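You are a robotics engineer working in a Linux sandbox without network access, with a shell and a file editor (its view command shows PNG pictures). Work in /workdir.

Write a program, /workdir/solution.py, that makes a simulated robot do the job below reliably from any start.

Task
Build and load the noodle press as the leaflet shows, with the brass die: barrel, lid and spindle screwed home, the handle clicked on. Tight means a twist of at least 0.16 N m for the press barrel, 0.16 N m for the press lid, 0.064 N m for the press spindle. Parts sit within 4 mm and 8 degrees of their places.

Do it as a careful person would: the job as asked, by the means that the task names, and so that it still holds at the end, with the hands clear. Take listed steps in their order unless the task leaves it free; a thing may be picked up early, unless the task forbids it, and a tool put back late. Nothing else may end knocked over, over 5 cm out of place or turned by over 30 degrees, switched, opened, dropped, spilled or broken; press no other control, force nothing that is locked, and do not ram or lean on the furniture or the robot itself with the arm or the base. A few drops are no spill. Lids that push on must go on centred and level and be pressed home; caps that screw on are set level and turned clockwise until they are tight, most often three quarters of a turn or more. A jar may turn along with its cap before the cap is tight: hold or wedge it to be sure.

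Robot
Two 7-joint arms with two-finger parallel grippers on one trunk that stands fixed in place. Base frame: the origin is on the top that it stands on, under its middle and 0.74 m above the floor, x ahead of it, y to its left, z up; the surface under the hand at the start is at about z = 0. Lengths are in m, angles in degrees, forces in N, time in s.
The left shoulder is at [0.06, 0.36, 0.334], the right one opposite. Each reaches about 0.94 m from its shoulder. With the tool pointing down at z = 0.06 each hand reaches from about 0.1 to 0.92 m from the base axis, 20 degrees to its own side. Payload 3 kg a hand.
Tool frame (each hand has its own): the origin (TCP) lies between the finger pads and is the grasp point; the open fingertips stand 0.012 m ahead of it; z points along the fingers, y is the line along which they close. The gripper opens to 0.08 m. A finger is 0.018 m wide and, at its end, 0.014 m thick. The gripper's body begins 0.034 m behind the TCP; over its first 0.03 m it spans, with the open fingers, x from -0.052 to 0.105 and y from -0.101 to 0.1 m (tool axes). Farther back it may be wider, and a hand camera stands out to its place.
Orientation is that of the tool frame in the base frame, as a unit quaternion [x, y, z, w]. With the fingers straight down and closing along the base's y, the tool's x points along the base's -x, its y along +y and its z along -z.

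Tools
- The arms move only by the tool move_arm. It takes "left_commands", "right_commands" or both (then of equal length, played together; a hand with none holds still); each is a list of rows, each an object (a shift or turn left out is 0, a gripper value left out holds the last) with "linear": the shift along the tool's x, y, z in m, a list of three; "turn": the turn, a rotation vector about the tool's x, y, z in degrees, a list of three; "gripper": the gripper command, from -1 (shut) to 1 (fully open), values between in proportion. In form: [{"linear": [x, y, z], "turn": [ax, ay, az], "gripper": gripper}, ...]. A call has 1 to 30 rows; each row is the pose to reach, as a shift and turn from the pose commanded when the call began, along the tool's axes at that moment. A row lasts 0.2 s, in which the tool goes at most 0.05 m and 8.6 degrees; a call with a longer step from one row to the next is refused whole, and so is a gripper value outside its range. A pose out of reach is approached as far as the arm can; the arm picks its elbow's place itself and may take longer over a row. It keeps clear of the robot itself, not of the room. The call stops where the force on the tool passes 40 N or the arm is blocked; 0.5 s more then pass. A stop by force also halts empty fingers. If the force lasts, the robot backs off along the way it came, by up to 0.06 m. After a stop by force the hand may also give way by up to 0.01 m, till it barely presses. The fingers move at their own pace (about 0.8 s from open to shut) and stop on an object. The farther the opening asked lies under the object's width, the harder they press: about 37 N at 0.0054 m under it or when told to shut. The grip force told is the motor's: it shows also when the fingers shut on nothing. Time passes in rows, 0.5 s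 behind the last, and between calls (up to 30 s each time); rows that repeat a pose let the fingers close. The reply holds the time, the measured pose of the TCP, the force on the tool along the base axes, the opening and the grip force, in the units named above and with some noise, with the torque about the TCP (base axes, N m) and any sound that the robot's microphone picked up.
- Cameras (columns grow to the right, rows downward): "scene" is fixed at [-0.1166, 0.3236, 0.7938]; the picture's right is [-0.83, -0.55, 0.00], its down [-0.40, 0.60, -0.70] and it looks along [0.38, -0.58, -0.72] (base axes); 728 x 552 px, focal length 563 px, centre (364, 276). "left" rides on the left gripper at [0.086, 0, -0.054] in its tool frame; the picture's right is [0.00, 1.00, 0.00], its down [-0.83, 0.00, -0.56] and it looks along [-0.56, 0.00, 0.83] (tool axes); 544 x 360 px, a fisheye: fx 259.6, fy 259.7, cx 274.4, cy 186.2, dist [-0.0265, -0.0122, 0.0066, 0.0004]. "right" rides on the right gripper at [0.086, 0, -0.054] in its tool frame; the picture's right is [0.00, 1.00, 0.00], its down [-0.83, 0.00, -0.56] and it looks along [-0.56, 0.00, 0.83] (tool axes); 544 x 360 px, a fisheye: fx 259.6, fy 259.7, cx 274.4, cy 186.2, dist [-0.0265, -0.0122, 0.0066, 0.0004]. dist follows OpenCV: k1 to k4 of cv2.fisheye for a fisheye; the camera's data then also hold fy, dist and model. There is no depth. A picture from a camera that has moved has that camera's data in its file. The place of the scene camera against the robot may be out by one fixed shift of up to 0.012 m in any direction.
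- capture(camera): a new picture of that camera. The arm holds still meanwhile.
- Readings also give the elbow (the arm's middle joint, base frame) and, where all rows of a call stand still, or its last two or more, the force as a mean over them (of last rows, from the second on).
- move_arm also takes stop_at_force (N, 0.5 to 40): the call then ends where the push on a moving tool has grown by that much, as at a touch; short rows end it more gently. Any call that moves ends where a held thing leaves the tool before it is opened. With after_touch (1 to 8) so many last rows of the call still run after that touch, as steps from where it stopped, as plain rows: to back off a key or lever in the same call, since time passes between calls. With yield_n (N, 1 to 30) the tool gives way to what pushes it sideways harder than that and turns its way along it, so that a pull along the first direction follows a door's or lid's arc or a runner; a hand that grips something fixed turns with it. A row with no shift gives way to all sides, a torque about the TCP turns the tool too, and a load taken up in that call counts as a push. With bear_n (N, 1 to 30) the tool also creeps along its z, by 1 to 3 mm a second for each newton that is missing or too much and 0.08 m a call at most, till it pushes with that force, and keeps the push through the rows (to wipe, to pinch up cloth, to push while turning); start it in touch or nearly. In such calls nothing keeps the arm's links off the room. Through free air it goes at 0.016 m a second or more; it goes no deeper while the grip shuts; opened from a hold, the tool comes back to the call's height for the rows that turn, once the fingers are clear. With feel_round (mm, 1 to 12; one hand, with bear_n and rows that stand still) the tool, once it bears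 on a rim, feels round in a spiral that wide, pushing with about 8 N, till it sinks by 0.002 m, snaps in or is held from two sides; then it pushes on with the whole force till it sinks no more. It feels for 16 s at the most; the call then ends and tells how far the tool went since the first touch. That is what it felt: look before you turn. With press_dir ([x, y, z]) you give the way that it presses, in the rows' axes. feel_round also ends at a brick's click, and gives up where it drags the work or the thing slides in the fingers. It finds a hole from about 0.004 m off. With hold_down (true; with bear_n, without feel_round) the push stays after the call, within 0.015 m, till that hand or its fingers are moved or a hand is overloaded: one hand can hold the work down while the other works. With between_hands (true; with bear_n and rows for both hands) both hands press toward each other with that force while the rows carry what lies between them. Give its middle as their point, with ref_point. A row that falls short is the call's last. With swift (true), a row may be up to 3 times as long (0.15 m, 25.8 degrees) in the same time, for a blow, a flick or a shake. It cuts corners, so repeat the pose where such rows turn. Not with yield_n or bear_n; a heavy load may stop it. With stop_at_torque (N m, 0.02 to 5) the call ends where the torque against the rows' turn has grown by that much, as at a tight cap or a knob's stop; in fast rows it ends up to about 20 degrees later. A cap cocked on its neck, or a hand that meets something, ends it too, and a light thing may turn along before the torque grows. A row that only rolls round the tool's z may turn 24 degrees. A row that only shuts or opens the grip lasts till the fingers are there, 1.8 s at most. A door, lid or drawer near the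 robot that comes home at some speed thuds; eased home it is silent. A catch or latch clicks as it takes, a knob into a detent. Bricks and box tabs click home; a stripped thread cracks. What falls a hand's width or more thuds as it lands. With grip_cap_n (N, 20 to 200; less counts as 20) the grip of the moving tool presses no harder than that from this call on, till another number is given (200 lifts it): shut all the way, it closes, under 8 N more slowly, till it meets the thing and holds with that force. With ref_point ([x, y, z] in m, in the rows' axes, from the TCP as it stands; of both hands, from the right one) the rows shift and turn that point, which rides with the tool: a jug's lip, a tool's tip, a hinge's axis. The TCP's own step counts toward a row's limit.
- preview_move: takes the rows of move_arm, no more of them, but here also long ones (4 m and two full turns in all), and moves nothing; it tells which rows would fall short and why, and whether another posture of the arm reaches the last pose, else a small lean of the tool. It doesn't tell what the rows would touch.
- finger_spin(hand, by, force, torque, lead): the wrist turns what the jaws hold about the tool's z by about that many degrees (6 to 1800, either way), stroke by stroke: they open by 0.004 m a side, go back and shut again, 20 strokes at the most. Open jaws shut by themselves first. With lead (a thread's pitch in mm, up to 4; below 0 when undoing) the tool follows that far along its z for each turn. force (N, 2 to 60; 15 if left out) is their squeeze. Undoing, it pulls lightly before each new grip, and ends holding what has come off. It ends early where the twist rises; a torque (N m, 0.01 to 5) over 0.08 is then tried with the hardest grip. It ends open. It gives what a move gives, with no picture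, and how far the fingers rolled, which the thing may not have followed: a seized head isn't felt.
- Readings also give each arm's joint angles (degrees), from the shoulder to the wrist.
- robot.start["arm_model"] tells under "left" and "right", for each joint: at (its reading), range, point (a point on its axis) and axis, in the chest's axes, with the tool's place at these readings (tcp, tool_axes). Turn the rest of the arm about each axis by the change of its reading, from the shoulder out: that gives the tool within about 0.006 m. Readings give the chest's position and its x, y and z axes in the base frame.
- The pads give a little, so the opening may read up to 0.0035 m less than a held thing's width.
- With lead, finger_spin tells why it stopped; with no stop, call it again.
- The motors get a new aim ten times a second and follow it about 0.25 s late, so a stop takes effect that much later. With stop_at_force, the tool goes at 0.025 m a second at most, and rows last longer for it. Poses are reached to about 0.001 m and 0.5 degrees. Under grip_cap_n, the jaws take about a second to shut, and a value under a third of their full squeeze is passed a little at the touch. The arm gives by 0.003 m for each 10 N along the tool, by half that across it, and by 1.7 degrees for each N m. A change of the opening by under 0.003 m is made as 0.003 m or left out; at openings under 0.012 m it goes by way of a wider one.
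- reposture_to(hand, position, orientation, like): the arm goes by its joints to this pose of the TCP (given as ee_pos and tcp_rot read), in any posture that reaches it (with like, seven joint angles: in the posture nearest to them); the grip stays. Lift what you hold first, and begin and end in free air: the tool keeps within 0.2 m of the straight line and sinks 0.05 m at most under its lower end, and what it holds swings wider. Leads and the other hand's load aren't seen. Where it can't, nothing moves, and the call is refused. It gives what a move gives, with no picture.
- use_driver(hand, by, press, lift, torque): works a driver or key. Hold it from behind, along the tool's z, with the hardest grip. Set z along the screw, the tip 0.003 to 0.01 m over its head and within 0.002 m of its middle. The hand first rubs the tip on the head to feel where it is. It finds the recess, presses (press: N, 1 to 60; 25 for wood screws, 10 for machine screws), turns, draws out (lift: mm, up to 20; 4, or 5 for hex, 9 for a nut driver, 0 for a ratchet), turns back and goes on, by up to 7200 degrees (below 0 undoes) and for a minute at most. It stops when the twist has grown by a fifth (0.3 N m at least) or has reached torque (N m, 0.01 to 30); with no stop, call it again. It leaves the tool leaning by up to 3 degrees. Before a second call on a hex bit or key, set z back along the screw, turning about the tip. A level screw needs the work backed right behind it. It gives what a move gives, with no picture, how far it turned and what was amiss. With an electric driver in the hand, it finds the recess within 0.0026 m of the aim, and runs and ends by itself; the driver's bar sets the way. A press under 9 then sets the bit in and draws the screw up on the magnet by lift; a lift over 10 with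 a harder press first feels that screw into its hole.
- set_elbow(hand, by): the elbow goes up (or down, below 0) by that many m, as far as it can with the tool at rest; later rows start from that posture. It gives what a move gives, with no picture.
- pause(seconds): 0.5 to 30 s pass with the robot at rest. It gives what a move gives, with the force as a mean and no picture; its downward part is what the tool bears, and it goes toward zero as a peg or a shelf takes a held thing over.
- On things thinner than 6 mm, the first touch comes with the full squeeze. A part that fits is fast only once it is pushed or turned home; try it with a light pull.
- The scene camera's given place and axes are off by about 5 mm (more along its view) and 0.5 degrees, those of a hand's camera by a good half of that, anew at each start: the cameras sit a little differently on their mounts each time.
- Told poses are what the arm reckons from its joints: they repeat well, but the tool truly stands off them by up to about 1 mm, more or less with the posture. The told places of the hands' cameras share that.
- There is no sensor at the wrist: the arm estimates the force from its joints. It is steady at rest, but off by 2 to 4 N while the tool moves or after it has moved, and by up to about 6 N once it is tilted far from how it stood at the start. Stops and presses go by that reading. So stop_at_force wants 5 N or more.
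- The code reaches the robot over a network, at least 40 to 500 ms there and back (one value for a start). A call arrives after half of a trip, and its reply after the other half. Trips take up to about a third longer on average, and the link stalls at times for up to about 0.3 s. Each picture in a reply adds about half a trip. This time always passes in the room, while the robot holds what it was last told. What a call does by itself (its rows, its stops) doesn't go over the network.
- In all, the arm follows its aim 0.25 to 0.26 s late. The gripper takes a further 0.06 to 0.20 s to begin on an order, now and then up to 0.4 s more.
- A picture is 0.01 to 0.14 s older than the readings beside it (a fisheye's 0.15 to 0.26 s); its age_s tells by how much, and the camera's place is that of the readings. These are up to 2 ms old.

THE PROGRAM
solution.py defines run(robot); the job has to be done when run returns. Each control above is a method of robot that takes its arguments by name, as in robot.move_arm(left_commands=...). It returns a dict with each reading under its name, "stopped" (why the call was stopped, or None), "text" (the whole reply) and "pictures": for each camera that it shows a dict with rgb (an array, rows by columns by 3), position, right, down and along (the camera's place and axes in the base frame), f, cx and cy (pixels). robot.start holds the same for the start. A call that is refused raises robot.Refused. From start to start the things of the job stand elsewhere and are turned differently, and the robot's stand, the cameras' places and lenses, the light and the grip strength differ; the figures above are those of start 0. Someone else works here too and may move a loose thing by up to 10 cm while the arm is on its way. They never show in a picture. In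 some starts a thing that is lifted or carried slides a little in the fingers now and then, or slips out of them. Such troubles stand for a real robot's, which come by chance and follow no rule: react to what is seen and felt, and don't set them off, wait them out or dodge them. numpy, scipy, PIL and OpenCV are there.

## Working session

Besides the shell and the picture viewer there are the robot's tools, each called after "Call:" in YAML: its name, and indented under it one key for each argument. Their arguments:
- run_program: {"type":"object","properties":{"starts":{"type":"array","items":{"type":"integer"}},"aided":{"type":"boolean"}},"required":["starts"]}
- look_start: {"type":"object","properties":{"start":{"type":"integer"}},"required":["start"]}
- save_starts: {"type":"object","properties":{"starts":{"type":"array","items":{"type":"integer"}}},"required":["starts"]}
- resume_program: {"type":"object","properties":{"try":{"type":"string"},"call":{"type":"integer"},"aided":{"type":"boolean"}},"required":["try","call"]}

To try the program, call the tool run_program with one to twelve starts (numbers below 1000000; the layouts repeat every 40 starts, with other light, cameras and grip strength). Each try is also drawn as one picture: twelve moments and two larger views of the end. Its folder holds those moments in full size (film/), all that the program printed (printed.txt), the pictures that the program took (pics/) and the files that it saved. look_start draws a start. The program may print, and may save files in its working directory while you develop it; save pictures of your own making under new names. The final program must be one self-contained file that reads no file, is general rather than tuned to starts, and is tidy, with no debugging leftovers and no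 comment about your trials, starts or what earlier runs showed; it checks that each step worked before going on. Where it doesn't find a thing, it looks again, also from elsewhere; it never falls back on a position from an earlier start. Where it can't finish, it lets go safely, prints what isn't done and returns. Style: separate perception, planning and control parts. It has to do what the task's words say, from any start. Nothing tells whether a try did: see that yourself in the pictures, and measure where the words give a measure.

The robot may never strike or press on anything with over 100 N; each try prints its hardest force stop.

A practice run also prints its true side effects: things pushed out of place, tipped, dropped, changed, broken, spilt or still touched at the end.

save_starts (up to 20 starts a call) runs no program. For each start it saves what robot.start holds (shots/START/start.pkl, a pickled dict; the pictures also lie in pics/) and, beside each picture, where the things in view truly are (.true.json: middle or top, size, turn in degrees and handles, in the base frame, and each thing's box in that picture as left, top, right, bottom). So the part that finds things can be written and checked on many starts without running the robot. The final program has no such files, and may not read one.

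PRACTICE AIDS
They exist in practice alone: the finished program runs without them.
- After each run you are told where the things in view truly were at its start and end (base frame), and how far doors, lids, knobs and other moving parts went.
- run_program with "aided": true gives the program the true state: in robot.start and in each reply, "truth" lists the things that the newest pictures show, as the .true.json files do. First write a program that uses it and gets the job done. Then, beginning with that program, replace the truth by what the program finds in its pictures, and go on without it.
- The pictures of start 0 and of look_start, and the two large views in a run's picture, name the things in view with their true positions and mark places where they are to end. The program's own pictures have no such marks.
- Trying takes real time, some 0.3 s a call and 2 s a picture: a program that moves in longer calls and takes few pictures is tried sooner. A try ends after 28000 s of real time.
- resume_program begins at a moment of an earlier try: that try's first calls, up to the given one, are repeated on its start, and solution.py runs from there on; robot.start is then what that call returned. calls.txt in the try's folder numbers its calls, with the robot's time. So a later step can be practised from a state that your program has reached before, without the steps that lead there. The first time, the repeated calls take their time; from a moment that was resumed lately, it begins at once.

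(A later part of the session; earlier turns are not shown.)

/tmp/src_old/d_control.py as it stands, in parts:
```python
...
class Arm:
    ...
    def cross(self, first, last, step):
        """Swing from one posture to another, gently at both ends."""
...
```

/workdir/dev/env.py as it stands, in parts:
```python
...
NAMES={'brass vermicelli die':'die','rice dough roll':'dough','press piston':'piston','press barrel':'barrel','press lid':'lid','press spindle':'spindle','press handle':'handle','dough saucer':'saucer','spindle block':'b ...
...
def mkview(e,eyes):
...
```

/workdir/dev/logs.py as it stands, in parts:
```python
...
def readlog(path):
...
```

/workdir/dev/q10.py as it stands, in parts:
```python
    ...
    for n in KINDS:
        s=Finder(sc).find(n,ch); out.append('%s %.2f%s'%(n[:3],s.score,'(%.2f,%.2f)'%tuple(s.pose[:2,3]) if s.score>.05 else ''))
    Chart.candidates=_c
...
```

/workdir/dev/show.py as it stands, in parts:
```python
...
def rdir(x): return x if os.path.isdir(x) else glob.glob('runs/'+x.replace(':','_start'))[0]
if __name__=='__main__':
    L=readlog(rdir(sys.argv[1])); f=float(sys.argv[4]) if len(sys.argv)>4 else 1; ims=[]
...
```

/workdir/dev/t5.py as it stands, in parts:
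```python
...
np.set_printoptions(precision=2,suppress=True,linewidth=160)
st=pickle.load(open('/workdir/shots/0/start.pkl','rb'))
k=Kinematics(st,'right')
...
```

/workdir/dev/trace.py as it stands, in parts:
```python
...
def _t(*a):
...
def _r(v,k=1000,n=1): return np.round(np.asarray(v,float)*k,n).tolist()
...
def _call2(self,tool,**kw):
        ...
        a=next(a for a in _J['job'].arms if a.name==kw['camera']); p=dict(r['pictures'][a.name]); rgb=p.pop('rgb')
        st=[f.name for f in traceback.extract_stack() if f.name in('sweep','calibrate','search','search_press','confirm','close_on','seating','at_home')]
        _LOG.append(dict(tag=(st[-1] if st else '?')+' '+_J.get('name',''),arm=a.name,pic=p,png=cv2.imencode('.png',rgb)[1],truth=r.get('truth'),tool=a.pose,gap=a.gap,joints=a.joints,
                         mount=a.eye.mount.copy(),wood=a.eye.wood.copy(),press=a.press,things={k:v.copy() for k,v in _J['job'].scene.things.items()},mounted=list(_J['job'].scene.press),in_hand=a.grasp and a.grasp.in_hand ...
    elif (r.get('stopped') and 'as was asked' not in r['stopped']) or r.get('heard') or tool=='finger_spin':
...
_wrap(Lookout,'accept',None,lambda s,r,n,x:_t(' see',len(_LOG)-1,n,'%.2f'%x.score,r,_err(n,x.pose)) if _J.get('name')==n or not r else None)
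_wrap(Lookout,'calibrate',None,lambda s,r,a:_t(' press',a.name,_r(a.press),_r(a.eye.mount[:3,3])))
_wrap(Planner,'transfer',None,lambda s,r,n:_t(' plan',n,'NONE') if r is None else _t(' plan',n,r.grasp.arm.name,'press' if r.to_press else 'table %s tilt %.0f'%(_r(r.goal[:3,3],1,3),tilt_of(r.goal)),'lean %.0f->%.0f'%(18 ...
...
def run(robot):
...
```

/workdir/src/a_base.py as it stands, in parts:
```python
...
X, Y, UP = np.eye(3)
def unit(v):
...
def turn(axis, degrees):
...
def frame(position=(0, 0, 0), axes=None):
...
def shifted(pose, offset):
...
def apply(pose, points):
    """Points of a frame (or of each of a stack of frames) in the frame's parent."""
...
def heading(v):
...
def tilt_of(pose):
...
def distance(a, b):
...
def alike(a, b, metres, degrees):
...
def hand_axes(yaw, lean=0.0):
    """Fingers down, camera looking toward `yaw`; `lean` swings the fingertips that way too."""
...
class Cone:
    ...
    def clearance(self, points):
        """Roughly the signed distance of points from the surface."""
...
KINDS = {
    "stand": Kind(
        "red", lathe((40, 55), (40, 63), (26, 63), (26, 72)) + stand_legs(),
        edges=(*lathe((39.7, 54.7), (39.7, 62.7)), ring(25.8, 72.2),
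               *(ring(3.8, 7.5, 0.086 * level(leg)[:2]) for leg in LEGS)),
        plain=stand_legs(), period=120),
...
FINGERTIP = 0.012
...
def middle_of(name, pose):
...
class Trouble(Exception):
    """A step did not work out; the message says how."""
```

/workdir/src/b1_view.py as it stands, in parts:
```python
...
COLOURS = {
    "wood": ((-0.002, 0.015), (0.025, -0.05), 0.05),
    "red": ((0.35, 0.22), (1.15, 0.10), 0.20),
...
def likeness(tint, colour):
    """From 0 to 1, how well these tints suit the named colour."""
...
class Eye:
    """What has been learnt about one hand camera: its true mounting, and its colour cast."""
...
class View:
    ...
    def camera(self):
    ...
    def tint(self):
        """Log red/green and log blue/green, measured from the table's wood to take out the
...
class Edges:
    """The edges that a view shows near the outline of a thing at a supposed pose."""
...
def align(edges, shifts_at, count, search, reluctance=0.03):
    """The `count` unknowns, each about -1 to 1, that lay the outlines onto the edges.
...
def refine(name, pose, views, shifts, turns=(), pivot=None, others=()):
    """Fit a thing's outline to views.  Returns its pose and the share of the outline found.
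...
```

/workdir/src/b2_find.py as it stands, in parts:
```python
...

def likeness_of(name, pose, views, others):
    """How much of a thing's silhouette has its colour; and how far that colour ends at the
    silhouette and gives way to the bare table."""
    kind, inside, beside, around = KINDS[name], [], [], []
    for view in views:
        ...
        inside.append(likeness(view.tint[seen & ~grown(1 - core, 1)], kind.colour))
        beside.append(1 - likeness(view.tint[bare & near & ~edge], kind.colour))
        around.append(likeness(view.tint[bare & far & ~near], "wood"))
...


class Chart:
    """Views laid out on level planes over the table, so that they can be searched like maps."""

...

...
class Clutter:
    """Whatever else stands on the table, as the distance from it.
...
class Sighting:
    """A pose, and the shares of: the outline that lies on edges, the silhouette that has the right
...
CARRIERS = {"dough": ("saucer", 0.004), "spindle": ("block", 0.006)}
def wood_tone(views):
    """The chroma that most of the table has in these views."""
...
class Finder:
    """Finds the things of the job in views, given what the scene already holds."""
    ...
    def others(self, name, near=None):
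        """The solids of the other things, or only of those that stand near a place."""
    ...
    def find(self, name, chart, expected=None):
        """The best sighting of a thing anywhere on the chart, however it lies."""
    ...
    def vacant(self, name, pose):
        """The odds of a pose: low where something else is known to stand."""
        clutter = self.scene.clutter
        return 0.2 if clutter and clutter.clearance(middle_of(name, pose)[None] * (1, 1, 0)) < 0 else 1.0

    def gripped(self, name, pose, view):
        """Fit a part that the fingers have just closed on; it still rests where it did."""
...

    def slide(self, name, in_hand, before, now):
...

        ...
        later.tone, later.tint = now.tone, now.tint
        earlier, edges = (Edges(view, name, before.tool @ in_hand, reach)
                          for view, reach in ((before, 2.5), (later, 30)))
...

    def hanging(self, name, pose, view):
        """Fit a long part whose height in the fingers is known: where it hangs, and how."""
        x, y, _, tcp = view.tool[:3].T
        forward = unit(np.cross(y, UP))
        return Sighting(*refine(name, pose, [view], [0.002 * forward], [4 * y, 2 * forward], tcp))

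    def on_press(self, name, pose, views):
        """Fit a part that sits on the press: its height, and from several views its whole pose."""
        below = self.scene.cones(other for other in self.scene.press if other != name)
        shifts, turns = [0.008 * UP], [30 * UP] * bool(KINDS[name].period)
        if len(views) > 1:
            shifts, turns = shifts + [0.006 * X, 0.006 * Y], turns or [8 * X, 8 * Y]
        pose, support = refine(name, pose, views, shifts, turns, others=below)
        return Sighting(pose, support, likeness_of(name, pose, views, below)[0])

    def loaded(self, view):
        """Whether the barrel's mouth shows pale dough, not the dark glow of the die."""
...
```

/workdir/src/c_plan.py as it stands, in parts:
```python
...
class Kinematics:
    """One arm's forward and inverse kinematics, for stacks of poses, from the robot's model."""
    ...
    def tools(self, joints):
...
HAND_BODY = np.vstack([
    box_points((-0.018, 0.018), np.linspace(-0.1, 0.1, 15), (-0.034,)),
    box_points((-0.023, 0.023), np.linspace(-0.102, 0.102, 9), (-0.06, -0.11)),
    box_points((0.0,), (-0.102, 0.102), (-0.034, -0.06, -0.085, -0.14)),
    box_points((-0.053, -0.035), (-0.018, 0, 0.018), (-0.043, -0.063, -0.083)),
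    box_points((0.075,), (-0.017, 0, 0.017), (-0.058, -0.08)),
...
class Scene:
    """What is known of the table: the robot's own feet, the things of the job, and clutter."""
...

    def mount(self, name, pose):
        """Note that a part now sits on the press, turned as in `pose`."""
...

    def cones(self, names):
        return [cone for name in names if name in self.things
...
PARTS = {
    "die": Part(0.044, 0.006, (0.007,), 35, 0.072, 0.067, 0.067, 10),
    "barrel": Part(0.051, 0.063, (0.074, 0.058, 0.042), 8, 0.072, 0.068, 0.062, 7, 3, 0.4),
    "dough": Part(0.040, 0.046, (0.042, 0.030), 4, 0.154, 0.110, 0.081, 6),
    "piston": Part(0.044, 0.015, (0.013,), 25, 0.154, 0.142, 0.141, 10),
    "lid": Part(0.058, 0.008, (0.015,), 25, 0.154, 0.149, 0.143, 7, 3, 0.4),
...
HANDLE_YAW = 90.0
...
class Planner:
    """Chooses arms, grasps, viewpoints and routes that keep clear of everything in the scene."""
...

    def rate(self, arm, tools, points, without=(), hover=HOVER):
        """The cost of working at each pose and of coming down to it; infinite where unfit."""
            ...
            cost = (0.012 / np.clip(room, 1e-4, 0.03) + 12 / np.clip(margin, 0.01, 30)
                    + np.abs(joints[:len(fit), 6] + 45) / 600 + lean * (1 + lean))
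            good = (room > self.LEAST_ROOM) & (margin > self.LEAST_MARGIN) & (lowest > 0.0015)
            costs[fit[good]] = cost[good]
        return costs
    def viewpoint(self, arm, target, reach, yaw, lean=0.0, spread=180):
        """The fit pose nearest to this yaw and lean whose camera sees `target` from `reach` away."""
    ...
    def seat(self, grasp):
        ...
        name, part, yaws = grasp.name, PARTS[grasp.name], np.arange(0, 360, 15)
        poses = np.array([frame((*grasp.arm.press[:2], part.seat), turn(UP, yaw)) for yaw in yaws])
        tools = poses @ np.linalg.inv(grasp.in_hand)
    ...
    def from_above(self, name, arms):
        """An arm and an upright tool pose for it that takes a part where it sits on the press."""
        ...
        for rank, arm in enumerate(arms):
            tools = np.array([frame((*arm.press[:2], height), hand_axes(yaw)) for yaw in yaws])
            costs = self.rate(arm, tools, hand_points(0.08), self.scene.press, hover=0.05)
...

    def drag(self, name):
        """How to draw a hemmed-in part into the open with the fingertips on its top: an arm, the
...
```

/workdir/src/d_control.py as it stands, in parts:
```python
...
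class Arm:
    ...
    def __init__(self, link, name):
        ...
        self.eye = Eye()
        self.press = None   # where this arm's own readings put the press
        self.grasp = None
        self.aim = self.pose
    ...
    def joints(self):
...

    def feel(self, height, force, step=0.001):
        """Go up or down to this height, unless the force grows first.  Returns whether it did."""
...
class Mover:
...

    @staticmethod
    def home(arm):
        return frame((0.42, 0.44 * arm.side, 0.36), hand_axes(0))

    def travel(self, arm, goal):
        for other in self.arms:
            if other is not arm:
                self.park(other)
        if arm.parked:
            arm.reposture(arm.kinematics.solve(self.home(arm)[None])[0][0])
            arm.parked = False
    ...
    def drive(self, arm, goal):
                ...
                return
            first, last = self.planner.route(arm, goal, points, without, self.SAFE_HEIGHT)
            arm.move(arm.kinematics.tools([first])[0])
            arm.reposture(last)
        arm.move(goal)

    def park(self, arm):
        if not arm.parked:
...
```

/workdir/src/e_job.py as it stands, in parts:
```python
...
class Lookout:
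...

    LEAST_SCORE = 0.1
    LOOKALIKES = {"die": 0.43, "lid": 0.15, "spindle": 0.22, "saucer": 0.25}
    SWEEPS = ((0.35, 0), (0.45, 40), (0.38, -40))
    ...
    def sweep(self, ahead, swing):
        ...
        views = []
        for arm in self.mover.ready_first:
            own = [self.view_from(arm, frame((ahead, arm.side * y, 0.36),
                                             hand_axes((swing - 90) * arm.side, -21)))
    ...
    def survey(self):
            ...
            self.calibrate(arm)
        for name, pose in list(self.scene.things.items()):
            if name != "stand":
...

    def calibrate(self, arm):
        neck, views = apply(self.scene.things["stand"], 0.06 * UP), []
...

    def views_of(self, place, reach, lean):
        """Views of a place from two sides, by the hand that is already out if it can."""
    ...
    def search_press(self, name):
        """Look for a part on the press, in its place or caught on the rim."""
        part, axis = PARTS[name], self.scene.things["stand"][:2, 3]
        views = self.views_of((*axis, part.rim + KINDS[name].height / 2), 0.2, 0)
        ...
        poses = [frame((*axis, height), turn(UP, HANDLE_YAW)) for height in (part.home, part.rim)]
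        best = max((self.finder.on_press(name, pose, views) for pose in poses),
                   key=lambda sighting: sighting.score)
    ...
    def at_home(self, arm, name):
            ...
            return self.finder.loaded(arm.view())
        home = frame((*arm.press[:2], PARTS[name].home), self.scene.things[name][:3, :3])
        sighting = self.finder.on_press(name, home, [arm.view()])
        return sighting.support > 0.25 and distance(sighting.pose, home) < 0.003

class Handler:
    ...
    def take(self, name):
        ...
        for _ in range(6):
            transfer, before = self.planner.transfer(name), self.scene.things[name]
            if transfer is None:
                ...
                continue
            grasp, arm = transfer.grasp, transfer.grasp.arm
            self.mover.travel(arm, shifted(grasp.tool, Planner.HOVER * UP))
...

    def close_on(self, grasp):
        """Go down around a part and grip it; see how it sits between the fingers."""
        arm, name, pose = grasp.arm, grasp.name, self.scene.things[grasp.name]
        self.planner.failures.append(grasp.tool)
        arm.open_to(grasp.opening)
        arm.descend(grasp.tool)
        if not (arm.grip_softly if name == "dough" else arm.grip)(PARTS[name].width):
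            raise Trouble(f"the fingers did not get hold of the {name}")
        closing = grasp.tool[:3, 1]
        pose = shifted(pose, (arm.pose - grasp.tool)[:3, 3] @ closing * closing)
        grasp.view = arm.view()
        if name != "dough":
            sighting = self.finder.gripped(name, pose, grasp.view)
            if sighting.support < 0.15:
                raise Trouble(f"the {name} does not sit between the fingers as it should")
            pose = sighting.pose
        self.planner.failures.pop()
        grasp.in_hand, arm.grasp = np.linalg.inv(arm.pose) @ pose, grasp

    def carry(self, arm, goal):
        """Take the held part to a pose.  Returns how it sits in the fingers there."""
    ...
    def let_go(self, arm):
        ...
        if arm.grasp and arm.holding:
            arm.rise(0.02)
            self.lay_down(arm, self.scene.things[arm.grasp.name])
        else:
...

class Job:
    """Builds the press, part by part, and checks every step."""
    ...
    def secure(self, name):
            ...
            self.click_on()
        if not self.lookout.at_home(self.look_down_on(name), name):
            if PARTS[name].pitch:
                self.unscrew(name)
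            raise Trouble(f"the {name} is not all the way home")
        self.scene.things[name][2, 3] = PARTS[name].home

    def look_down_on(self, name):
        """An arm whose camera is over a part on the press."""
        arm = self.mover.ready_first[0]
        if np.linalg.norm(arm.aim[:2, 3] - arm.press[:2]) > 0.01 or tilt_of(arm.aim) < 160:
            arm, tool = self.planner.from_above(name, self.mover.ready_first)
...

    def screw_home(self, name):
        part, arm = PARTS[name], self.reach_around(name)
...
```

```bash
cd /workdir; cat > dev/ed.py <<'EOF'
def sub(p,old,new):
    s=open(p).read(); assert old in s,(p,old[:60]); open(p,'w').write(s.replace(old,new,1))
def suball(p,old,new):
    s=open(p).read(); assert old in s,(p,old[:60]); open(p,'w').write(s.replace(old,new))
def between(p,a,b,new):
    s=open(p).read(); i=s.index(a); j=s.index(b,i) if b else len(s); open(p,'w').write(s[:i]+new+s[j:])
A,B1,B2,C,D,E=('/workdir/src/%s.py'%n for n in('a_base','b1_view','b2_find','c_plan','d_control','e_job'))
T='/workdir/dev/trace.py'
EOF
python3 - <<'EOF'
exec(open('/workdir/dev/ed.py').read())
sub(B1,'"wood": ((-0.002, 0.015), (0.025, -0.05), 0.05)','"wood": ((-0.035, 0.07), (0.025, -0.05), 0.05)')
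between(B1,'def calibrate(',None,'''def calibrate(stand, views):
    """Find the cameras' true mountings from their views of the stand.

    Returns the stand's pose, and the share of its outline that was found.
    """
    eyes = list(dict.fromkeys(view.eye for view in views))
    count = 4 + 6 * len(eyes)
    poses = [refine("stand", stand, [view], 0.008 * view.camera[:3, :3].T)[0] for view in views]
    support = 0.0
    for _ in range(3):
        def unknowns(values, pose=stand):
            mounts = {eye: eye.mount @ frame(0.004 * own[:3], turn(own[3:], 0.6))
                      for eye, own in zip(eyes, values[4:].reshape(-1, 6))}
            pose = shifted(pose, (*0.01 * values[:2], 0.0005 * values[2]))
            return mounts, pose @ frame(axes=turn(UP, 2 * values[3]))

        def shifts_at(values):
            mounts, pose = unknowns(values)
            return np.concatenate([each.shifts(pose, mounts[each.view.eye]) for each in edges])

        edges = [Edges(view, "stand", pose, 3) for view, pose in zip(views, poses)]
        start = least_squares(lambda values: np.append(shifts_at(values), 2 * values), np.zeros(count)).x
        values, support = align(edges, lambda values: shifts_at(start + values), count, search=False)
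        mounts, stand = unknowns(start + values)
        for eye in eyes:
            eye.mount = mounts[eye]
        poses = [stand] * len(views)
    return stand, support
''')
between(B2,'        beside.append(1 -','class Chart','''        close, distant = (view.tint[bare & band] for band in (near & ~edge, far & ~near))
        beside.append(likeness(close, kind.colour))
        beyond.append(likeness(distant, kind.colour))
        wood.append(likeness(distant, "wood"))
    spill = max(share_of(beside, 0.2) - share_of(beyond, 0.2), 0)
    return share_of(inside, 0.0, 10), share_of(wood, 0.8) * (1 - spill)


''')
sub(B2,'kind, inside, beside, around = KINDS[name], [], [], []','kind, inside, beside, beyond, wood = KINDS[name], [], [], [], []')
sub(B2,'def likeness_of(','''def share_of(batches, presumed, weight=50):
    """The mean of some batches of values, drawn toward a presumed one if they are few."""
    values = np.concatenate(batches)
    return (values.sum() + presumed * weight) / (len(values) + weight)


def likeness_of(''')
between(B2,'        clutter = self.scene.clutter\n','    def gripped','''        foot = middle_of(name, pose)[None] * (1, 1, 0) + 0.003 * UP
        obstacles = self.scene.fixed + [self.scene.clutter] * bool(self.scene.clutter)
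        return 1.0 if all(each.clearance(foot) > 0 for each in obstacles) else 0.15

''')
sub(B2,'''        earlier, edges = (Edges(view, name, before.tool @ in_hand, reach)''','''        pose = before.tool @ in_hand
        earlier, edges = (Edges(view, name, pose, reach, self.others(name, pose[:3, 3]))''')
between(B2,'    def hanging(','    def loaded','''    def hanging(self, name, pose, view):
        """Fit the angle at which a long part hangs from the fingers."""
        _, closing, _, tcp = view.tool[:3].T
        return Sighting(*refine(name, pose, [view], [], [4 * closing, 2 * np.cross(closing, UP)], tcp))

    def on_press(self, name, pose, views):
        """Fit a part that sits on the press: how high, how it is turned or tilted, and from
        several views also how far off centre."""
        below = self.scene.cones(other for other in self.scene.press if other != name)
        shifts = [0.008 * UP] + [0.006 * X, 0.006 * Y] * (len(views) > 1)
        turns = [30 * UP] if KINDS[name].period else [8 * X, 8 * Y] * (KINDS[name].height < 0.05)
        pose, support = refine(name, pose, views, shifts, turns, others=below)
        return Sighting(pose, support, likeness_of(name, pose, views, below)[0])

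''')
# planner
sub(C,'''    def rate(self''','''    @staticmethod
    def crowded(arm, tools, joints):
        """At which poses the arm would come so near the robot's mast or other shoulder that it
        might not get up from there."""
        links = arm.kinematics.links(joints)[..., :2]
        other = arm.kinematics.shoulder[:2] * (1, -1)
        gaps = [(links[:, 3:6], 0.17), (links - other, 0.2), (apply(tools, HAND_BODY)[..., :2] - other, 0.14)]
        return np.any([np.linalg.norm(offsets, axis=-1).min(axis=1) < least for offsets, least in gaps], 0)

    def rate(self''')
sub(C,'''lean * (1 + lean))
''','''lean * (1 + lean)
                    + 3 * self.crowded(arm, tools[fit], joints[:len(fit)]))
''')
sub(C,'frame((*grasp.arm.press[:2], part.seat), turn(UP, yaw))','self.scene.on_axis(part.seat, yaw)')
sub(C,'frame((*arm.press[:2], height), hand_axes(yaw))','frame(self.scene.on_axis(height)[:3, 3], hand_axes(yaw))')
between(C,'    def mount(self','    def cones(self','''    def on_axis(self, height, yaw=0.0):
        """An upright pose on the press's axis."""
        return frame((*self.things["stand"][:2, 3], height), turn(UP, yaw))

    def mount(self, name, pose):
        """Note that a part now sits on the press, as high and turned as in `pose`."""
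        height = PARTS[name].home if name == "dough" else pose[2, 3]
        self.things[name] = self.on_axis(height, heading(pose[:3, 0]))
        self.press.append(name)

''')
sub(D,"        self.press = None   # where this arm's own readings put the press\n","")
sub(D,'''    def feel(self''','''    def back_off(self, height):
        """Rise by up to this height.  Returns whether the arm got there."""
        return not self.follow(straight_path(self.aim, shifted(self.aim, height * UP), 0.02))

    def feel(self''')
between(D,'            first, last = self.planner.route(arm, goal, points, without, self.SAFE','        arm.move(goal)\n\n    def park','''            self.climb(arm)
            first, last = self.planner.route(arm, goal, points, without, self.SAFE_HEIGHT)
            arm.move(arm.kinematics.tools([first])[0])
            arm.reposture(last)
''')
sub(D,'''    def park(self''','''    def climb(self, arm):
        """Rise clear of everything on the table, slanting toward home if the arm must."""
        above = shifted(arm.aim, max(self.SAFE_HEIGHT - arm.aim[2, 3], 0) * UP)
        if not arm.back_off(above[2, 3] - arm.aim[2, 3]):
            arm.move(shifted(above, 0.1 * unit((self.home(arm) - above)[:3, 3])))

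    def park(self''')
# job
between(E,'        for arm in self.mover.ready_first:\n            self.calibrate(arm)','        for name, pose in list','        self.calibrate()\n')
between(E,'    def calibrate(self, arm)','    def views_of','''    def calibrate(self):
        neck, views = apply(self.scene.things["stand"], 0.06 * UP), []
        for arm in self.mover.ready_first:
            for swing, reach in ((-90, 0.155), (0, 0.155), (0, 0.22), (90, 0.155), (45, 0.29)):
                pose = self.planner.viewpoint(arm, neck, reach, swing - 90 * arm.side)
                if pose is not None:
                    views.append(self.view_from(arm, pose))
        self.scene.things["stand"], support = calibrate(self.scene.things["stand"], views)
        if support < 0.3:
            raise Trouble("the cameras can't make out the stand")

''')
between(E,'        part, axis = PARTS[name], self.scene','        best = max((self','''        part = PARTS[name]
        poses = [self.scene.on_axis(height, HANDLE_YAW) for height in (part.home, part.rim)]
        views = self.views_of(middle_of(name, poses[1]), 0.2, 0)
        if not views:
            return False
''')
sub(E,'frame((*arm.press[:2], PARTS[name].home), self.scene.things[name][:3, :3])','self.scene.on_axis(PARTS[name].home, heading(self.scene.things[name][:3, 0]))')
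sub(E,'return sighting.support > 0.25 and distance(sighting.pose, home) < 0.003','return (sighting.support > 0.25 and distance(sighting.pose, home) < 0.003\n                and tilt_of(sighting.pose) < 4.5)')
sub(E,'np.linalg.norm(arm.aim[:2, 3] - arm.press[:2]) > 0.01 or tilt_of(arm.aim) < 160','np.linalg.norm((arm.aim - self.scene.things[name])[:2, 3]) > 0.01 or tilt_of(arm.aim) < 140')
sub(E,'LEAST_SCORE = 0.1','LEAST_SCORE = 0.07')
sub(E,', "saucer": 0.25}','}')
between(E,'            grasp, arm = transfer.grasp, transfer.grasp.arm','    def drag(','''            if self.approach(transfer.grasp):
                self.close_on(transfer.grasp)
                return transfer
        raise Trouble(f"the {name} keeps turning up elsewhere")

    def approach(self, grasp):
        """Hover over a part and look again.  Returns whether the grasp, slightly corrected, still
        holds good."""
        arm, name, planned = grasp.arm, grasp.name, grasp.tool
        self.planner.failures.append(planned)
        self.mover.travel(arm, shifted(planned, Planner.HOVER * UP))
        if not self.lookout.confirm(arm, name):
            self.lookout.search(name, self.scene.things[name][:3, 3])
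            return False
        grasp.tool = self.scene.things[name] @ np.linalg.inv(grasp.in_hand)
        if not alike(grasp.tool, planned, 0.005, 6):
            self.planner.failures.pop()
            return False
        return arm.reaches([grasp.tool, shifted(grasp.tool, (Planner.HOVER + 0.02) * UP)])

''')
sub(E,'transfer, before = self.planner.transfer(name), self.scene.things[name]','transfer = self.planner.transfer(name)')
between(E,'    def close_on(','    def carry(','''    def close_on(self, grasp):
        """Go down around a part, grip it, see that it sits between the fingers, and lift it."""
        arm, name, pose = grasp.arm, grasp.name, self.scene.things[grasp.name]
        arm.open_to(grasp.opening)
        arm.descend(grasp.tool)
        if not (arm.grip_softly if name == "dough" else arm.grip)(PARTS[name].width):
            raise Trouble(f"the fingers did not get hold of the {name}")
        closing = grasp.tool[:3, 1]
        pose = shifted(pose, (arm.pose - grasp.tool)[:3, 3] @ closing * closing)
        grasp.view = arm.view()
        if name != "dough":
            sighting = self.finder.gripped(name, pose, grasp.view)
            if sighting.support < 0.15 or distance(sighting.pose, pose) > 0.0045:
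                raise Trouble(f"the {name} does not sit between the fingers as it should")
        grasp.in_hand, arm.grasp = np.linalg.inv(arm.pose) @ pose, grasp
        arm.rise(0.04)

''')
between(E,'            arm.rise(0.02)\n            self.lay_down','class Job','''            arm.back_off(0.02)
            self.lay_down(arm, self.scene.things[arm.grasp.name])
        else:
            arm.open_to(arm.gap + 0.012)
            arm.back_off(np.clip(0.36 - arm.aim[2, 3], 0, Planner.HOVER))


''')
between(E,'        if not self.lookout.at_home(self.look','        self.scene.things[name][2, 3] = PARTS','''        if not self.lookout.at_home(self.look_down_on(name), name):
            if PARTS[name].pitch:
                self.unscrew(name)
            elif name in ("die", "piston"):
                self.tamp(name)
            raise Trouble(f"the {name} is not all the way home")
''')
sub(E,'''    def screw_home(self''','''    def tamp(self, name):
        """Push a part that sticks in its seat down with the fingertips."""
        part = PARTS[name]
        arm, tool = self.planner.from_above(name, self.mover.ready_first)
        self.mover.travel(arm, shifted(tool, 0.05 * UP))
        arm.open_to(Planner.DRAG_OPENING)
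        arm.feel(part.seat + KINDS[name].height + FINGERTIP - 0.003 * (name == "die"), part.push)
        arm.rise(0.03)
        arm.open_to(part.width + 0.012)

    def screw_home(self''')
sub(T,"press=a.press,","")
sub(T,"lambda s,r,a:_t(' press',a.name,_r(a.press),_r(a.eye.mount[:3,3]))","lambda s,r:_t(' press',_r(s.scene.things['stand'][:3,3]),*[_r(a.eye.mount[:3,3]) for a in s.mover.arms])")
EOF
grep -n "failures" src/*.py
cat > dev/reg.py <<'EOF'
"""reg.py part nparts run...: perception regression on logged runs"""
from show import *
class FA:
    def __init__(s,st,n): s.name=n; s.kinematics=Kinematics(st,n); s.side=s.kinematics.side; s.gap=.08; s.parked=False
ST=pickle.load(open('shots/0/start.pkl','rb'))
def tru(e): return {NAMES[t['name']]:t for t in e['truth'] or [] if t['name'] in NAMES}
def err(n,p,T): return np.linalg.norm(middle_of(n,p)-T[n]['centre'])*1000 if n in T else -1
def load(r):
    L=readlog(rdir(r)); eyes={a:Eye() for a in('left','right')}; V=[mkview(e,eyes) for e in L]
    for a in eyes: eyes[a].wood=wood_tone([v for v,e in zip(V[:8],L) if e['arm']==a])
    arms=[FA(ST,n) for n in eyes]; sc=Scene([a.kinematics.shoulder for a in arms]); F=Finder(sc); ch=Chart(V[:8]); T={}
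    for e in L[:8]: T.update(tru(e))
    out=''
    for n in KINDS:
        s=F.find(n,ch); sc.things[n]=s.pose; out+=' %s %.2f%s'%(n[:3],s.score,'!%.0f'%err(n,s.pose,T) if err(n,s.pose,T)>6 else '')
    sc.clutter=Clutter(ch,sc.fixed+sc.cones(KINDS))
    st,sup=calibrate(sc.things['stand'],[v for v,e in zip(V,L) if e['tag'].split()[0] in('calibrate','stand')]); sc.things['stand']=st
    out+=' | stand %s %.2f'%(((st[:3,3]*1000+5)%10-5).round(1),sup)
    return L,V,sc,arms,out
if __name__=='__main__':
  for r in sys.argv[3:][int(sys.argv[1])::int(sys.argv[2])]:
    L,V,sc,arms,out=load(r); F=Finder(sc); print(r,out); out=''; o2=''
    for e,v in zip(L,V):
        if 'things' not in e: continue
        tag,n=(e['tag'].split()+[''])[:2]; T=tru(e); stand=sc.things['stand']; sc.things={**e['things'],'stand':stand}; sc.press=e['mounted']
        if tag=='confirm':
            p=sc.things[n]; ch=Chart([v],middle_of(n,p),(.12,.12))
            if n in CARRIERS:
                c=CARRIERS[n][0]; s=F.find(c,ch,sc.things.get(c)); out+=' (%.2f)'%s.score
                if s.score>.07: sc.things[c]=s.pose
            s=F.find(n,ch,p); out+=' %s %.2f e%.1f'%(n[:3],s.score,err(n,s.pose,T))
        if tag in('at_home','secure') and n!='dough':
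            h=sc.on_axis(PARTS[n].home,heading(sc.things[n][:3,0])); s=F.on_press(n,h,[v]); o2+=' %s %.2f z%.1f t%.0f/%s'%(n[:3],s.support,(s.pose-h)[2,3]*1000,tilt_of(s.pose),T[n]['tilt'] if n in T else '?')
    if out: print('   confirm',out); print('   home',o2,flush=True)
EOF
R="028:0 029:1 029:4 030:0 030:1 030:3 030:19 $(ls -d runs/026_* runs/027_*)"; (python3 dev/reg.py 0 2 $R > /tmp/o0 & python3 dev/reg.py 1 2 $R > /tmp/o1; wait); cat /tmp/o0 /tmp/o1
```

```text
src/c_plan.py:215:        self.failures = []   # tool poses at which taking a part has not worked
src/c_plan.py:294:            doubts = [sum(alike(tool, failure, 0.012, 20) for failure in self.failures) for tool in tools]
src/e_job.py:171:        self.planner.failures.append(planned)
src/e_job.py:178:            self.planner.failures.pop()
028:0  sta 0.47 sau 0.36!7 blo 0.52!6 die 0.52 bar 0.29!7 dou 0.37!7 pis 0.44!6 lid 0.55 spi 0.40!6 han 0.55!7 | stand [-0.6  0.  -0. ] 0.79
   confirm  die 0.78 e1.4 bar 0.40 e1.5 (0.80) dou 0.50 e1.4 (0.89) dou 0.49 e1.2 (0.87) dou 0.52 e1.3 pis 0.71 e1.1 lid 0.45 e0.5
   home  die 0.76 z2.3 t3/0 bar 0.44 z1.2 t0/0 pis 0.63 z-0.1 t4/0
029:4  sta 0.54 sau 0.69 blo 0.53 die 0.72 bar 0.45 dou 0.57 pis 0.73 lid 0.59 spi 0.46 han 0.66 | stand [ 0.5 -0.7 -0. ] 0.81
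   confirm  die 0.78 e1.7 die 0.86 e0.7 bar 0.34 e1.7 (0.86) dou 0.49 e1.3 (0.90) dou 0.50 e1.6 pis 0.75 e0.7 pis 0.72 e1.9 lid 0.58 e1.3 (0.55) spi 0.42 e1.5 (0.55) spi 0.42 e0.9 han 0.73 e0.7
   home  die 0.77 z1.0 t0/0 bar 0.55 z1.1 t0/0 pis 0.74 z0.4 t3/0 lid 0.65 z0.9 t1/0 spi 0.57 z0.4 t0/0 han 0.69 z0.9 t0/0
030:1  sta 0.51 sau 0.65 blo 0.47 die 0.72 bar 0.38 dou 0.46 pis 0.60 lid 0.49 spi 0.38 han 0.56 | stand [-0.5 -0.6 -0.4] 0.80
   confirm  die 0.80 e0.7 bar 0.41 e1.1 (0.84) dou 0.36 e0.9 pis 0.83 e0.4 lid 0.60 e0.8 (0.72) spi 0.41 e0.2 (0.73) spi 0.43 e0.3 han 0.58 e0.8
   home  die 0.74 z1.1 t5/7 bar 0.47 z0.5 t0/0 pis 0.73 z-0.0 t4/0 lid 0.65 z0.4 t1/0 spi 0.55 z0.4 t0/0 han 0.66 z1.4 t0/0
030:19  sta 0.36 sau 0.76 blo 0.52 die 0.69 bar 0.36 dou 0.39 pis 0.71 lid 0.58 spi 0.49 han 0.57 | stand [ 0.5 -0.2  4.6] 0.73
   confirm  die 0.55 e4.6 bar 0.22 e3.8 (0.52) dou 0.42 e3.5 pis 0.50 e4.7 lid 0.64 e4.1
   home  die 0.80 z-3.9 t1/0 bar 0.51 z-3.9 t0/0 pis 0.72 z-5.7 t5/0
runs/026_start2  sta 0.42 sau 0.45 blo 0.43!6 die 0.60 bar 0.36 dou 0.41 pis 0.55 lid 0.62!7 spi 0.42 han 0.64!6 | stand [ 1.9 -0.1 -0.1] 0.81
runs/027_start11  sta 0.44 sau 0.57 blo 0.54 die 0.73 bar 0.33!6 dou 0.56 pis 0.56 lid 0.55 spi 0.46 han 0.65 | stand [ 1.1  0.9 -0. ] 0.83
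runs/027_start19  sta 0.37 sau 0.80 blo 0.50 die 0.72 bar 0.34 dou 0.41 pis 0.71 lid 0.59 spi 0.54 han 0.57 | stand [ 0.4 -0.3 -0.1] 0.82
runs/027_start4  sta 0.52 sau 0.71 blo 0.50 die 0.72 bar 0.47 dou 0.60 pis 0.72 lid 0.59 spi 0.42 han 0.65 | stand [ 0.4 -0.7 -0. ] 0.83
runs/027_start6  sta 0.44 sau 0.62 blo 0.43 die 0.66 bar 0.32 dou 0.48 pis 0.54 lid 0.56 spi 0.46 han 0.47 | stand [ 0.9  0.3 -0.5] 0.70
runs/027_start9  sta 0.46 sau 0.58 blo 0.33 die 0.66!6 bar 0.24 dou 0.37 pis 0.40 lid 0.51!6 spi 0.38 han 0.29!6 | stand [ 0.6 -0.6 -0. ] 0.80
029:1  sta 0.51 sau 0.66 blo 0.44 die 0.70 bar 0.37 dou 0.41 pis 0.60 lid 0.49 spi 0.33 han 0.55 | stand [-0.4 -0.6 -0. ] 0.80
   confirm  die 0.82 e0.6 bar 0.41 e0.9 bar 0.42 e0.8 bar 0.42 e0.8 bar 0.42 e0.8 bar 0.39 e1.4 bar 0.41 e0.8 bar 0.43 e0.9 bar 0.43 e0.9 bar 0.42 e0.9 bar 0.43 e0.9 bar 0.42 e1.0 bar 0.40 e0.8 bar 0.40 e0.8 bar 0.39 e0.9 bar 0.41 e0.9 bar 0.40 e0.8 bar 0.45 e0.8 bar 0.38 e1.0 bar 0.40 e1.0 bar 0.42 e0.9 bar 0.42 e0.9 bar 0.41 e1.0 bar 0.41 e0.9 bar 0.39 e0.8
   home  die 0.79 z0.6 t1/0bash:  5368 Killed                     python3 dev/reg.py 1 2 $R > /tmp/o1
```

```bash
cd /workdir && ls src dev && wc -l src/*.py && cat dev/mk.sh && cat src/a_base.py
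```

```text
dev:
base0.py
collect1.py
ed.py
env.py
fit0.py
kin.py
lay.py
lib.py
logs.py
mk.sh
p1.py
p2.py
p3.py
p4.py
p5.py
p6.py
q1.py
q10.py
q11.py
q12.py
q13.py
q14.py
q2.py
q3.py
q4.py
q5.py
q6.py
q7.py
q8.py
q9.py
reg.py
s1.py
s2.py
s3.py
s4.py
show.py
t1.py
t2.py
t3.py
t4.py
t5.py
tr.sh
trace.py
vt.py
x_probe.py

src:
a_base.py
b1_view.py
b2_find.py
c_plan.py
d_control.py
e_job.py
  269 src/a_base.py
  264 src/b1_view.py
  253 src/b2_find.py
  458 src/c_plan.py
  271 src/d_control.py
  424 src/e_job.py
 1939 total
#!/bin/sh
cd /workdir; cat src/*.py dev/trace.py $1 > solution.py; python3 -c "import solution"
"""Build and load the noodle press: die, barrel, dough, piston, lid, spindle, handle.

The file has five parts: geometry and shapes, perception (hand cameras only), planning,
control, and the job itself.  Lengths are in metres and angles in degrees.  A pose is a
4 x 4 matrix.  A part's pose has its origin in the middle of its underside and z along its axis.
"""
from copy import copy
from dataclasses import dataclass, replace
from functools import cache, cached_property

import cv2
import numpy as np
from scipy import ndimage
from scipy.optimize import least_squares
from scipy.spatial.transform import Rotation

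# =============================================================================================
# Geometry and shapes
# =============================================================================================

X, Y, UP = np.eye(3)


def unit(v):
    return v / np.maximum(np.linalg.norm(v, axis=-1, keepdims=True), 1e-12)


def turn(axis, degrees):
    return Rotation.from_rotvec(np.radians(degrees) * np.asarray(axis, float)).as_matrix()


def frame(position=(0, 0, 0), axes=None):
    pose = np.eye(4)
    pose[:3, 3] = position
    if axes is not None:
        pose[:3, :3] = axes
    return pose


def shifted(pose, offset):
    moved = np.array(pose)
    moved[..., :3, 3] += offset
    return moved


def apply(pose, points):
    """Points of a frame (or of each of a stack of frames) in the frame's parent."""
    return np.asarray(points) @ np.swapaxes(pose[..., :3, :3], -1, -2) + (
        pose[:3, 3] if pose.ndim == 2 else pose[..., None, :3, 3])


def heading(v):
    return np.degrees(np.arctan2(v[..., 1], v[..., 0]))


def level(degrees):
    """The horizontal unit vector with this heading."""
    return np.array([np.cos(np.radians(degrees)), np.sin(np.radians(degrees)), 0.0])


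def wrap(degrees, period=360.0):
    return (degrees + period / 2) % period - period / 2


def tilt_of(pose):
    return float(np.degrees(np.arccos(np.clip(pose[2, 2], -1, 1))))


def angle_between(a, b):
    return float(np.degrees(Rotation.from_matrix(a[:3, :3].T @ b[:3, :3]).magnitude()))


def distance(a, b):
    return float(np.linalg.norm(a[:3, 3] - b[:3, 3]))


def alike(a, b, metres, degrees):
    return distance(a, b) < metres and angle_between(a, b) < degrees


def hand_axes(yaw, lean=0.0):
    """Fingers down, camera looking toward `yaw`; `lean` swings the fingertips that way too."""
    return turn(UP, yaw) @ turn(Y, -lean) @ np.diag([-1.0, 1.0, -1.0])


@dataclass(frozen=True)
class Cone:
    """A solid of revolution between two points, with a radius at each."""
    start: tuple
    end: tuple
    start_radius: float
    end_radius: float

    def placed(self, pose):
        return Cone(tuple(apply(pose, self.start)), tuple(apply(pose, self.end)),
                    self.start_radius, self.end_radius)

    def padded(self, margin):
        axis = unit(np.subtract(self.end, self.start))
        return Cone(tuple(self.start - margin * axis), tuple(self.end + margin * axis),
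                    self.start_radius + margin, self.end_radius + margin)

    def clearance(self, points):
        """Roughly the signed distance of points from the surface."""
        span = np.subtract(self.end, self.start)
        length = np.linalg.norm(span)
        offset = points - self.start
        along = offset @ (span / length)
        across = np.sqrt(np.maximum(np.einsum("...i,...i", offset, offset) - along ** 2, 0))
        radius = np.interp(along, (0, length), (self.start_radius, self.end_radius))
        side, face = across - radius, np.abs(along - length / 2) - length / 2
        outside = np.hypot(np.maximum(side, 0), np.maximum(face, 0))
        return outside + np.minimum(np.maximum(side, face), 0)

    def cross_axes(self):
        axis = unit(np.subtract(self.end, self.start))
        first = unit(np.cross(axis, UP if abs(axis[2]) < 0.9 else X))
        return axis, first, np.cross(axis, first)

    def surface(self, rings=3, around=12):
        _, first, second = self.cross_axes()
        t = np.linspace(0, 1, rings)[:, None, None]
        phi = np.linspace(0, 2 * np.pi, around, endpoint=False)[None, :, None]
        middle = (1 - t) * np.array(self.start) + t * np.array(self.end)
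        radius = (1 - t) * self.start_radius + t * self.end_radius
        return (middle + radius * (np.cos(phi) * first + np.sin(phi) * second)).reshape(-1, 3)


def drum(radius, bottom, top, top_radius=None, at=(0, 0)):
    return Cone((*at, bottom), (*at, top), radius, top_radius or radius)


def ring(radius, height, at=(0, 0)):
    """A circle, from its radius and height in millimetres."""
    return drum(radius / 1000, height / 1000 - 0.0001, height / 1000, at=at)


def lathe(*profile):
    """The cones of a turned part, from its profile: pairs of radius and height in millimetres."""
    return tuple(drum(r0 / 1000, z0 / 1000, z1 / 1000, r1 / 1000)
                 for (r0, z0), (r1, z1) in zip(profile, profile[1:]) if z1 > z0)


LEGS = (0, 120, 240)


def stand_legs():
    cones = []
    for leg in LEGS:
        hip, knee, ankle = (tuple(r * level(leg) + z * UP)
                            for r, z in ((0.036, 0.056), (0.058, 0.049), (0.071, 0.004)))
        cones += [Cone(hip, knee, 0.007, 0.007), Cone(knee, ankle, 0.007, 0.007),
                  drum(0.017, 0, 0.005, at=0.078 * level(leg)[:2])]
    return tuple(cones)


def handle_grips():
    cones = []
    for way in (1, -1):
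        root, swell, end = ((way * x, 0, 0.0125) for x in (0.012, 0.067, 0.074))
        cones += [Cone(root, swell, 0.007, 0.011), Cone(swell, end, 0.011, 0.0075)]
    return tuple(cones)


def hexagonal(radius, bottom, top):
    """The edges of a hexagonal prism, as thin rods; two of its corners lie on the x axis."""
    corners = [[tuple(radius * level(angle) + height * UP) for angle in range(0, 420, 60)]
               for height in (bottom, top)]
    pairs = [pair for row in corners for pair in zip(row, row[1:])] + list(zip(*corners))[:6]
    return tuple(Cone(a, b, 0.0001, 0.0001) for a, b in pairs)


@dataclass(frozen=True)
class Kind:
    """What is known beforehand of a kind of thing."""
    colour: str
    solids: tuple         # a few cones that enclose it
    edges: tuple = ()     # the cones whose rims and flanks show in a picture, if not its solids
    plain: tuple = ()     # the cones that show its colour, if not its solids
    core: tuple = ()      # cones that hide what is behind them, but have no edges of their own
    rests: tuple = (0,)   # the angles about its x axis at which it can rest, the likeliest first
    period: int = 0       # the turn about its axis after which it looks the same; 0 if it is round

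    @property
    def height(self):
        return max(cone.end[2] for cone in self.solids)


KINDS = {
    "stand": Kind(
        "red", lathe((40, 55), (40, 63), (26, 63), (26, 72)) + stand_legs(),
        edges=(*lathe((39.7, 54.7), (39.7, 62.7)), ring(25.8, 72.2),
               *(ring(3.8, 7.5, 0.086 * level(leg)[:2]) for leg in LEGS)),
        plain=stand_legs(), period=120),
    "saucer": Kind("steel", lathe((40, 0), (50, 13)), edges=(ring(50, 13),)),
    "block": Kind("beech", lathe((35, 0), (35, 30))),
    "die": Kind(
        "brass", lathe((22, 0), (22, 14)), edges=lathe((21, 0), (22, 1), (22, 13), (21, 14)),
        plain=lathe((9, 10), (9, 14)), rests=(0, 90)),
    "barrel": Kind(
        "steel", lathe((29, 0), (29, 19), (25.5, 19), (25.5, 92)),
        edges=(*lathe((29, 0), (29, 19), (25.6, 19), (25.6, 91), (24.6, 92)),
               ring(22.8, 92), ring(26, 0.1)),
        rests=(92.7, 0, 180)),
    "dough": Kind("cream", lathe((20, 0), (20, 60)), edges=lathe((20, 0.5), (20, 58.5)),
                  rests=(0, 90)),
    "piston": Kind(
        "blue", lathe((22, 0), (22, 24)),
        edges=lathe((19.8, 0), (21.8, 2), (21.8, 23), (20.8, 24)), rests=(0, 90)),
    "lid": Kind(
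        "red", lathe((29, 0), (29, 27), (12, 27), (12, 37)),
        edges=(*lathe((28, 0), (29, 1), (29, 25.5), (27, 27.5), (12, 27.5), (12, 37)),
               ring(5.9, 37), ring(26, 0.1)),
        rests=(0, 90, 180)),
    "spindle": Kind(
        "steel", lathe((6, 0), (6, 72), (10.5, 72), (10.5, 86), (5, 86), (5, 100)),
        edges=(*lathe((5.8, 0), (5.8, 72)), *hexagonal(0.0115, 0.072, 0.086),
               *lathe((5, 86), (5, 99), (4, 100))),
        plain=lathe((6, 40), (6, 84), (10, 84), (10, 86), (5, 86), (5, 100)),
        core=lathe((10.3, 72.5), (10.3, 85.5)), rests=(86.7,), period=60),
    "handle": Kind(
        "walnut", lathe((13, 0), (13, 23)) + handle_grips(),
        edges=(*lathe((13, 0), (13, 21), (11, 23)), ring(5.5, 0.1), *handle_grips()),
        plain=handle_grips(), rests=(0, 90, 180), period=180),
}


def box_points(xs, ys, zs):
    return np.stack(np.meshgrid(xs, ys, zs), -1).reshape(-1, 3)


FINGERTIP = 0.012


def finger_bodies(opening):
    """The corners of the convex pieces of both fingers, in the tool's frame."""
    pad = box_points((-0.009, 0.009), (0.0, 0.014), (FINGERTIP, -0.008))
    shank = np.vstack([box_points((-0.010, 0.010), (0.003, 0.017), (-0.004,)),
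                       box_points((-0.011, 0.011), (0.014, 0.028), (-0.016, -0.034))])
    return [(body + opening / 2 * Y) * (1, side, 1) for body in (pad, shank) for side in (1, -1)]


def cones_of(name, pose):
    return [cone.placed(pose) for cone in KINDS[name].solids]


@cache
def surface_of(name):
    return np.vstack([cone.surface(around=24) for cone in KINDS[name].solids])


def middle_of(name, pose):
    return apply(pose, KINDS[name].height / 2 * UP)


def on_table(name, axes, place):
    """The pose of a thing with these axes that touches the table with its middle over `place`."""
    pose = frame(axes=axes)
    lowest = apply(pose, surface_of(name))[:, 2].min()
    return shifted(pose, (*(place[:2] - middle_of(name, pose)[:2]), -lowest))


def resting(name, rest, yaw=0.0, place=(0.0, 0.0)):
    return on_table(name, turn(UP, yaw) @ turn(X, rest), place)


class Trouble(Exception):
    """A step did not work out; the message says how."""
```

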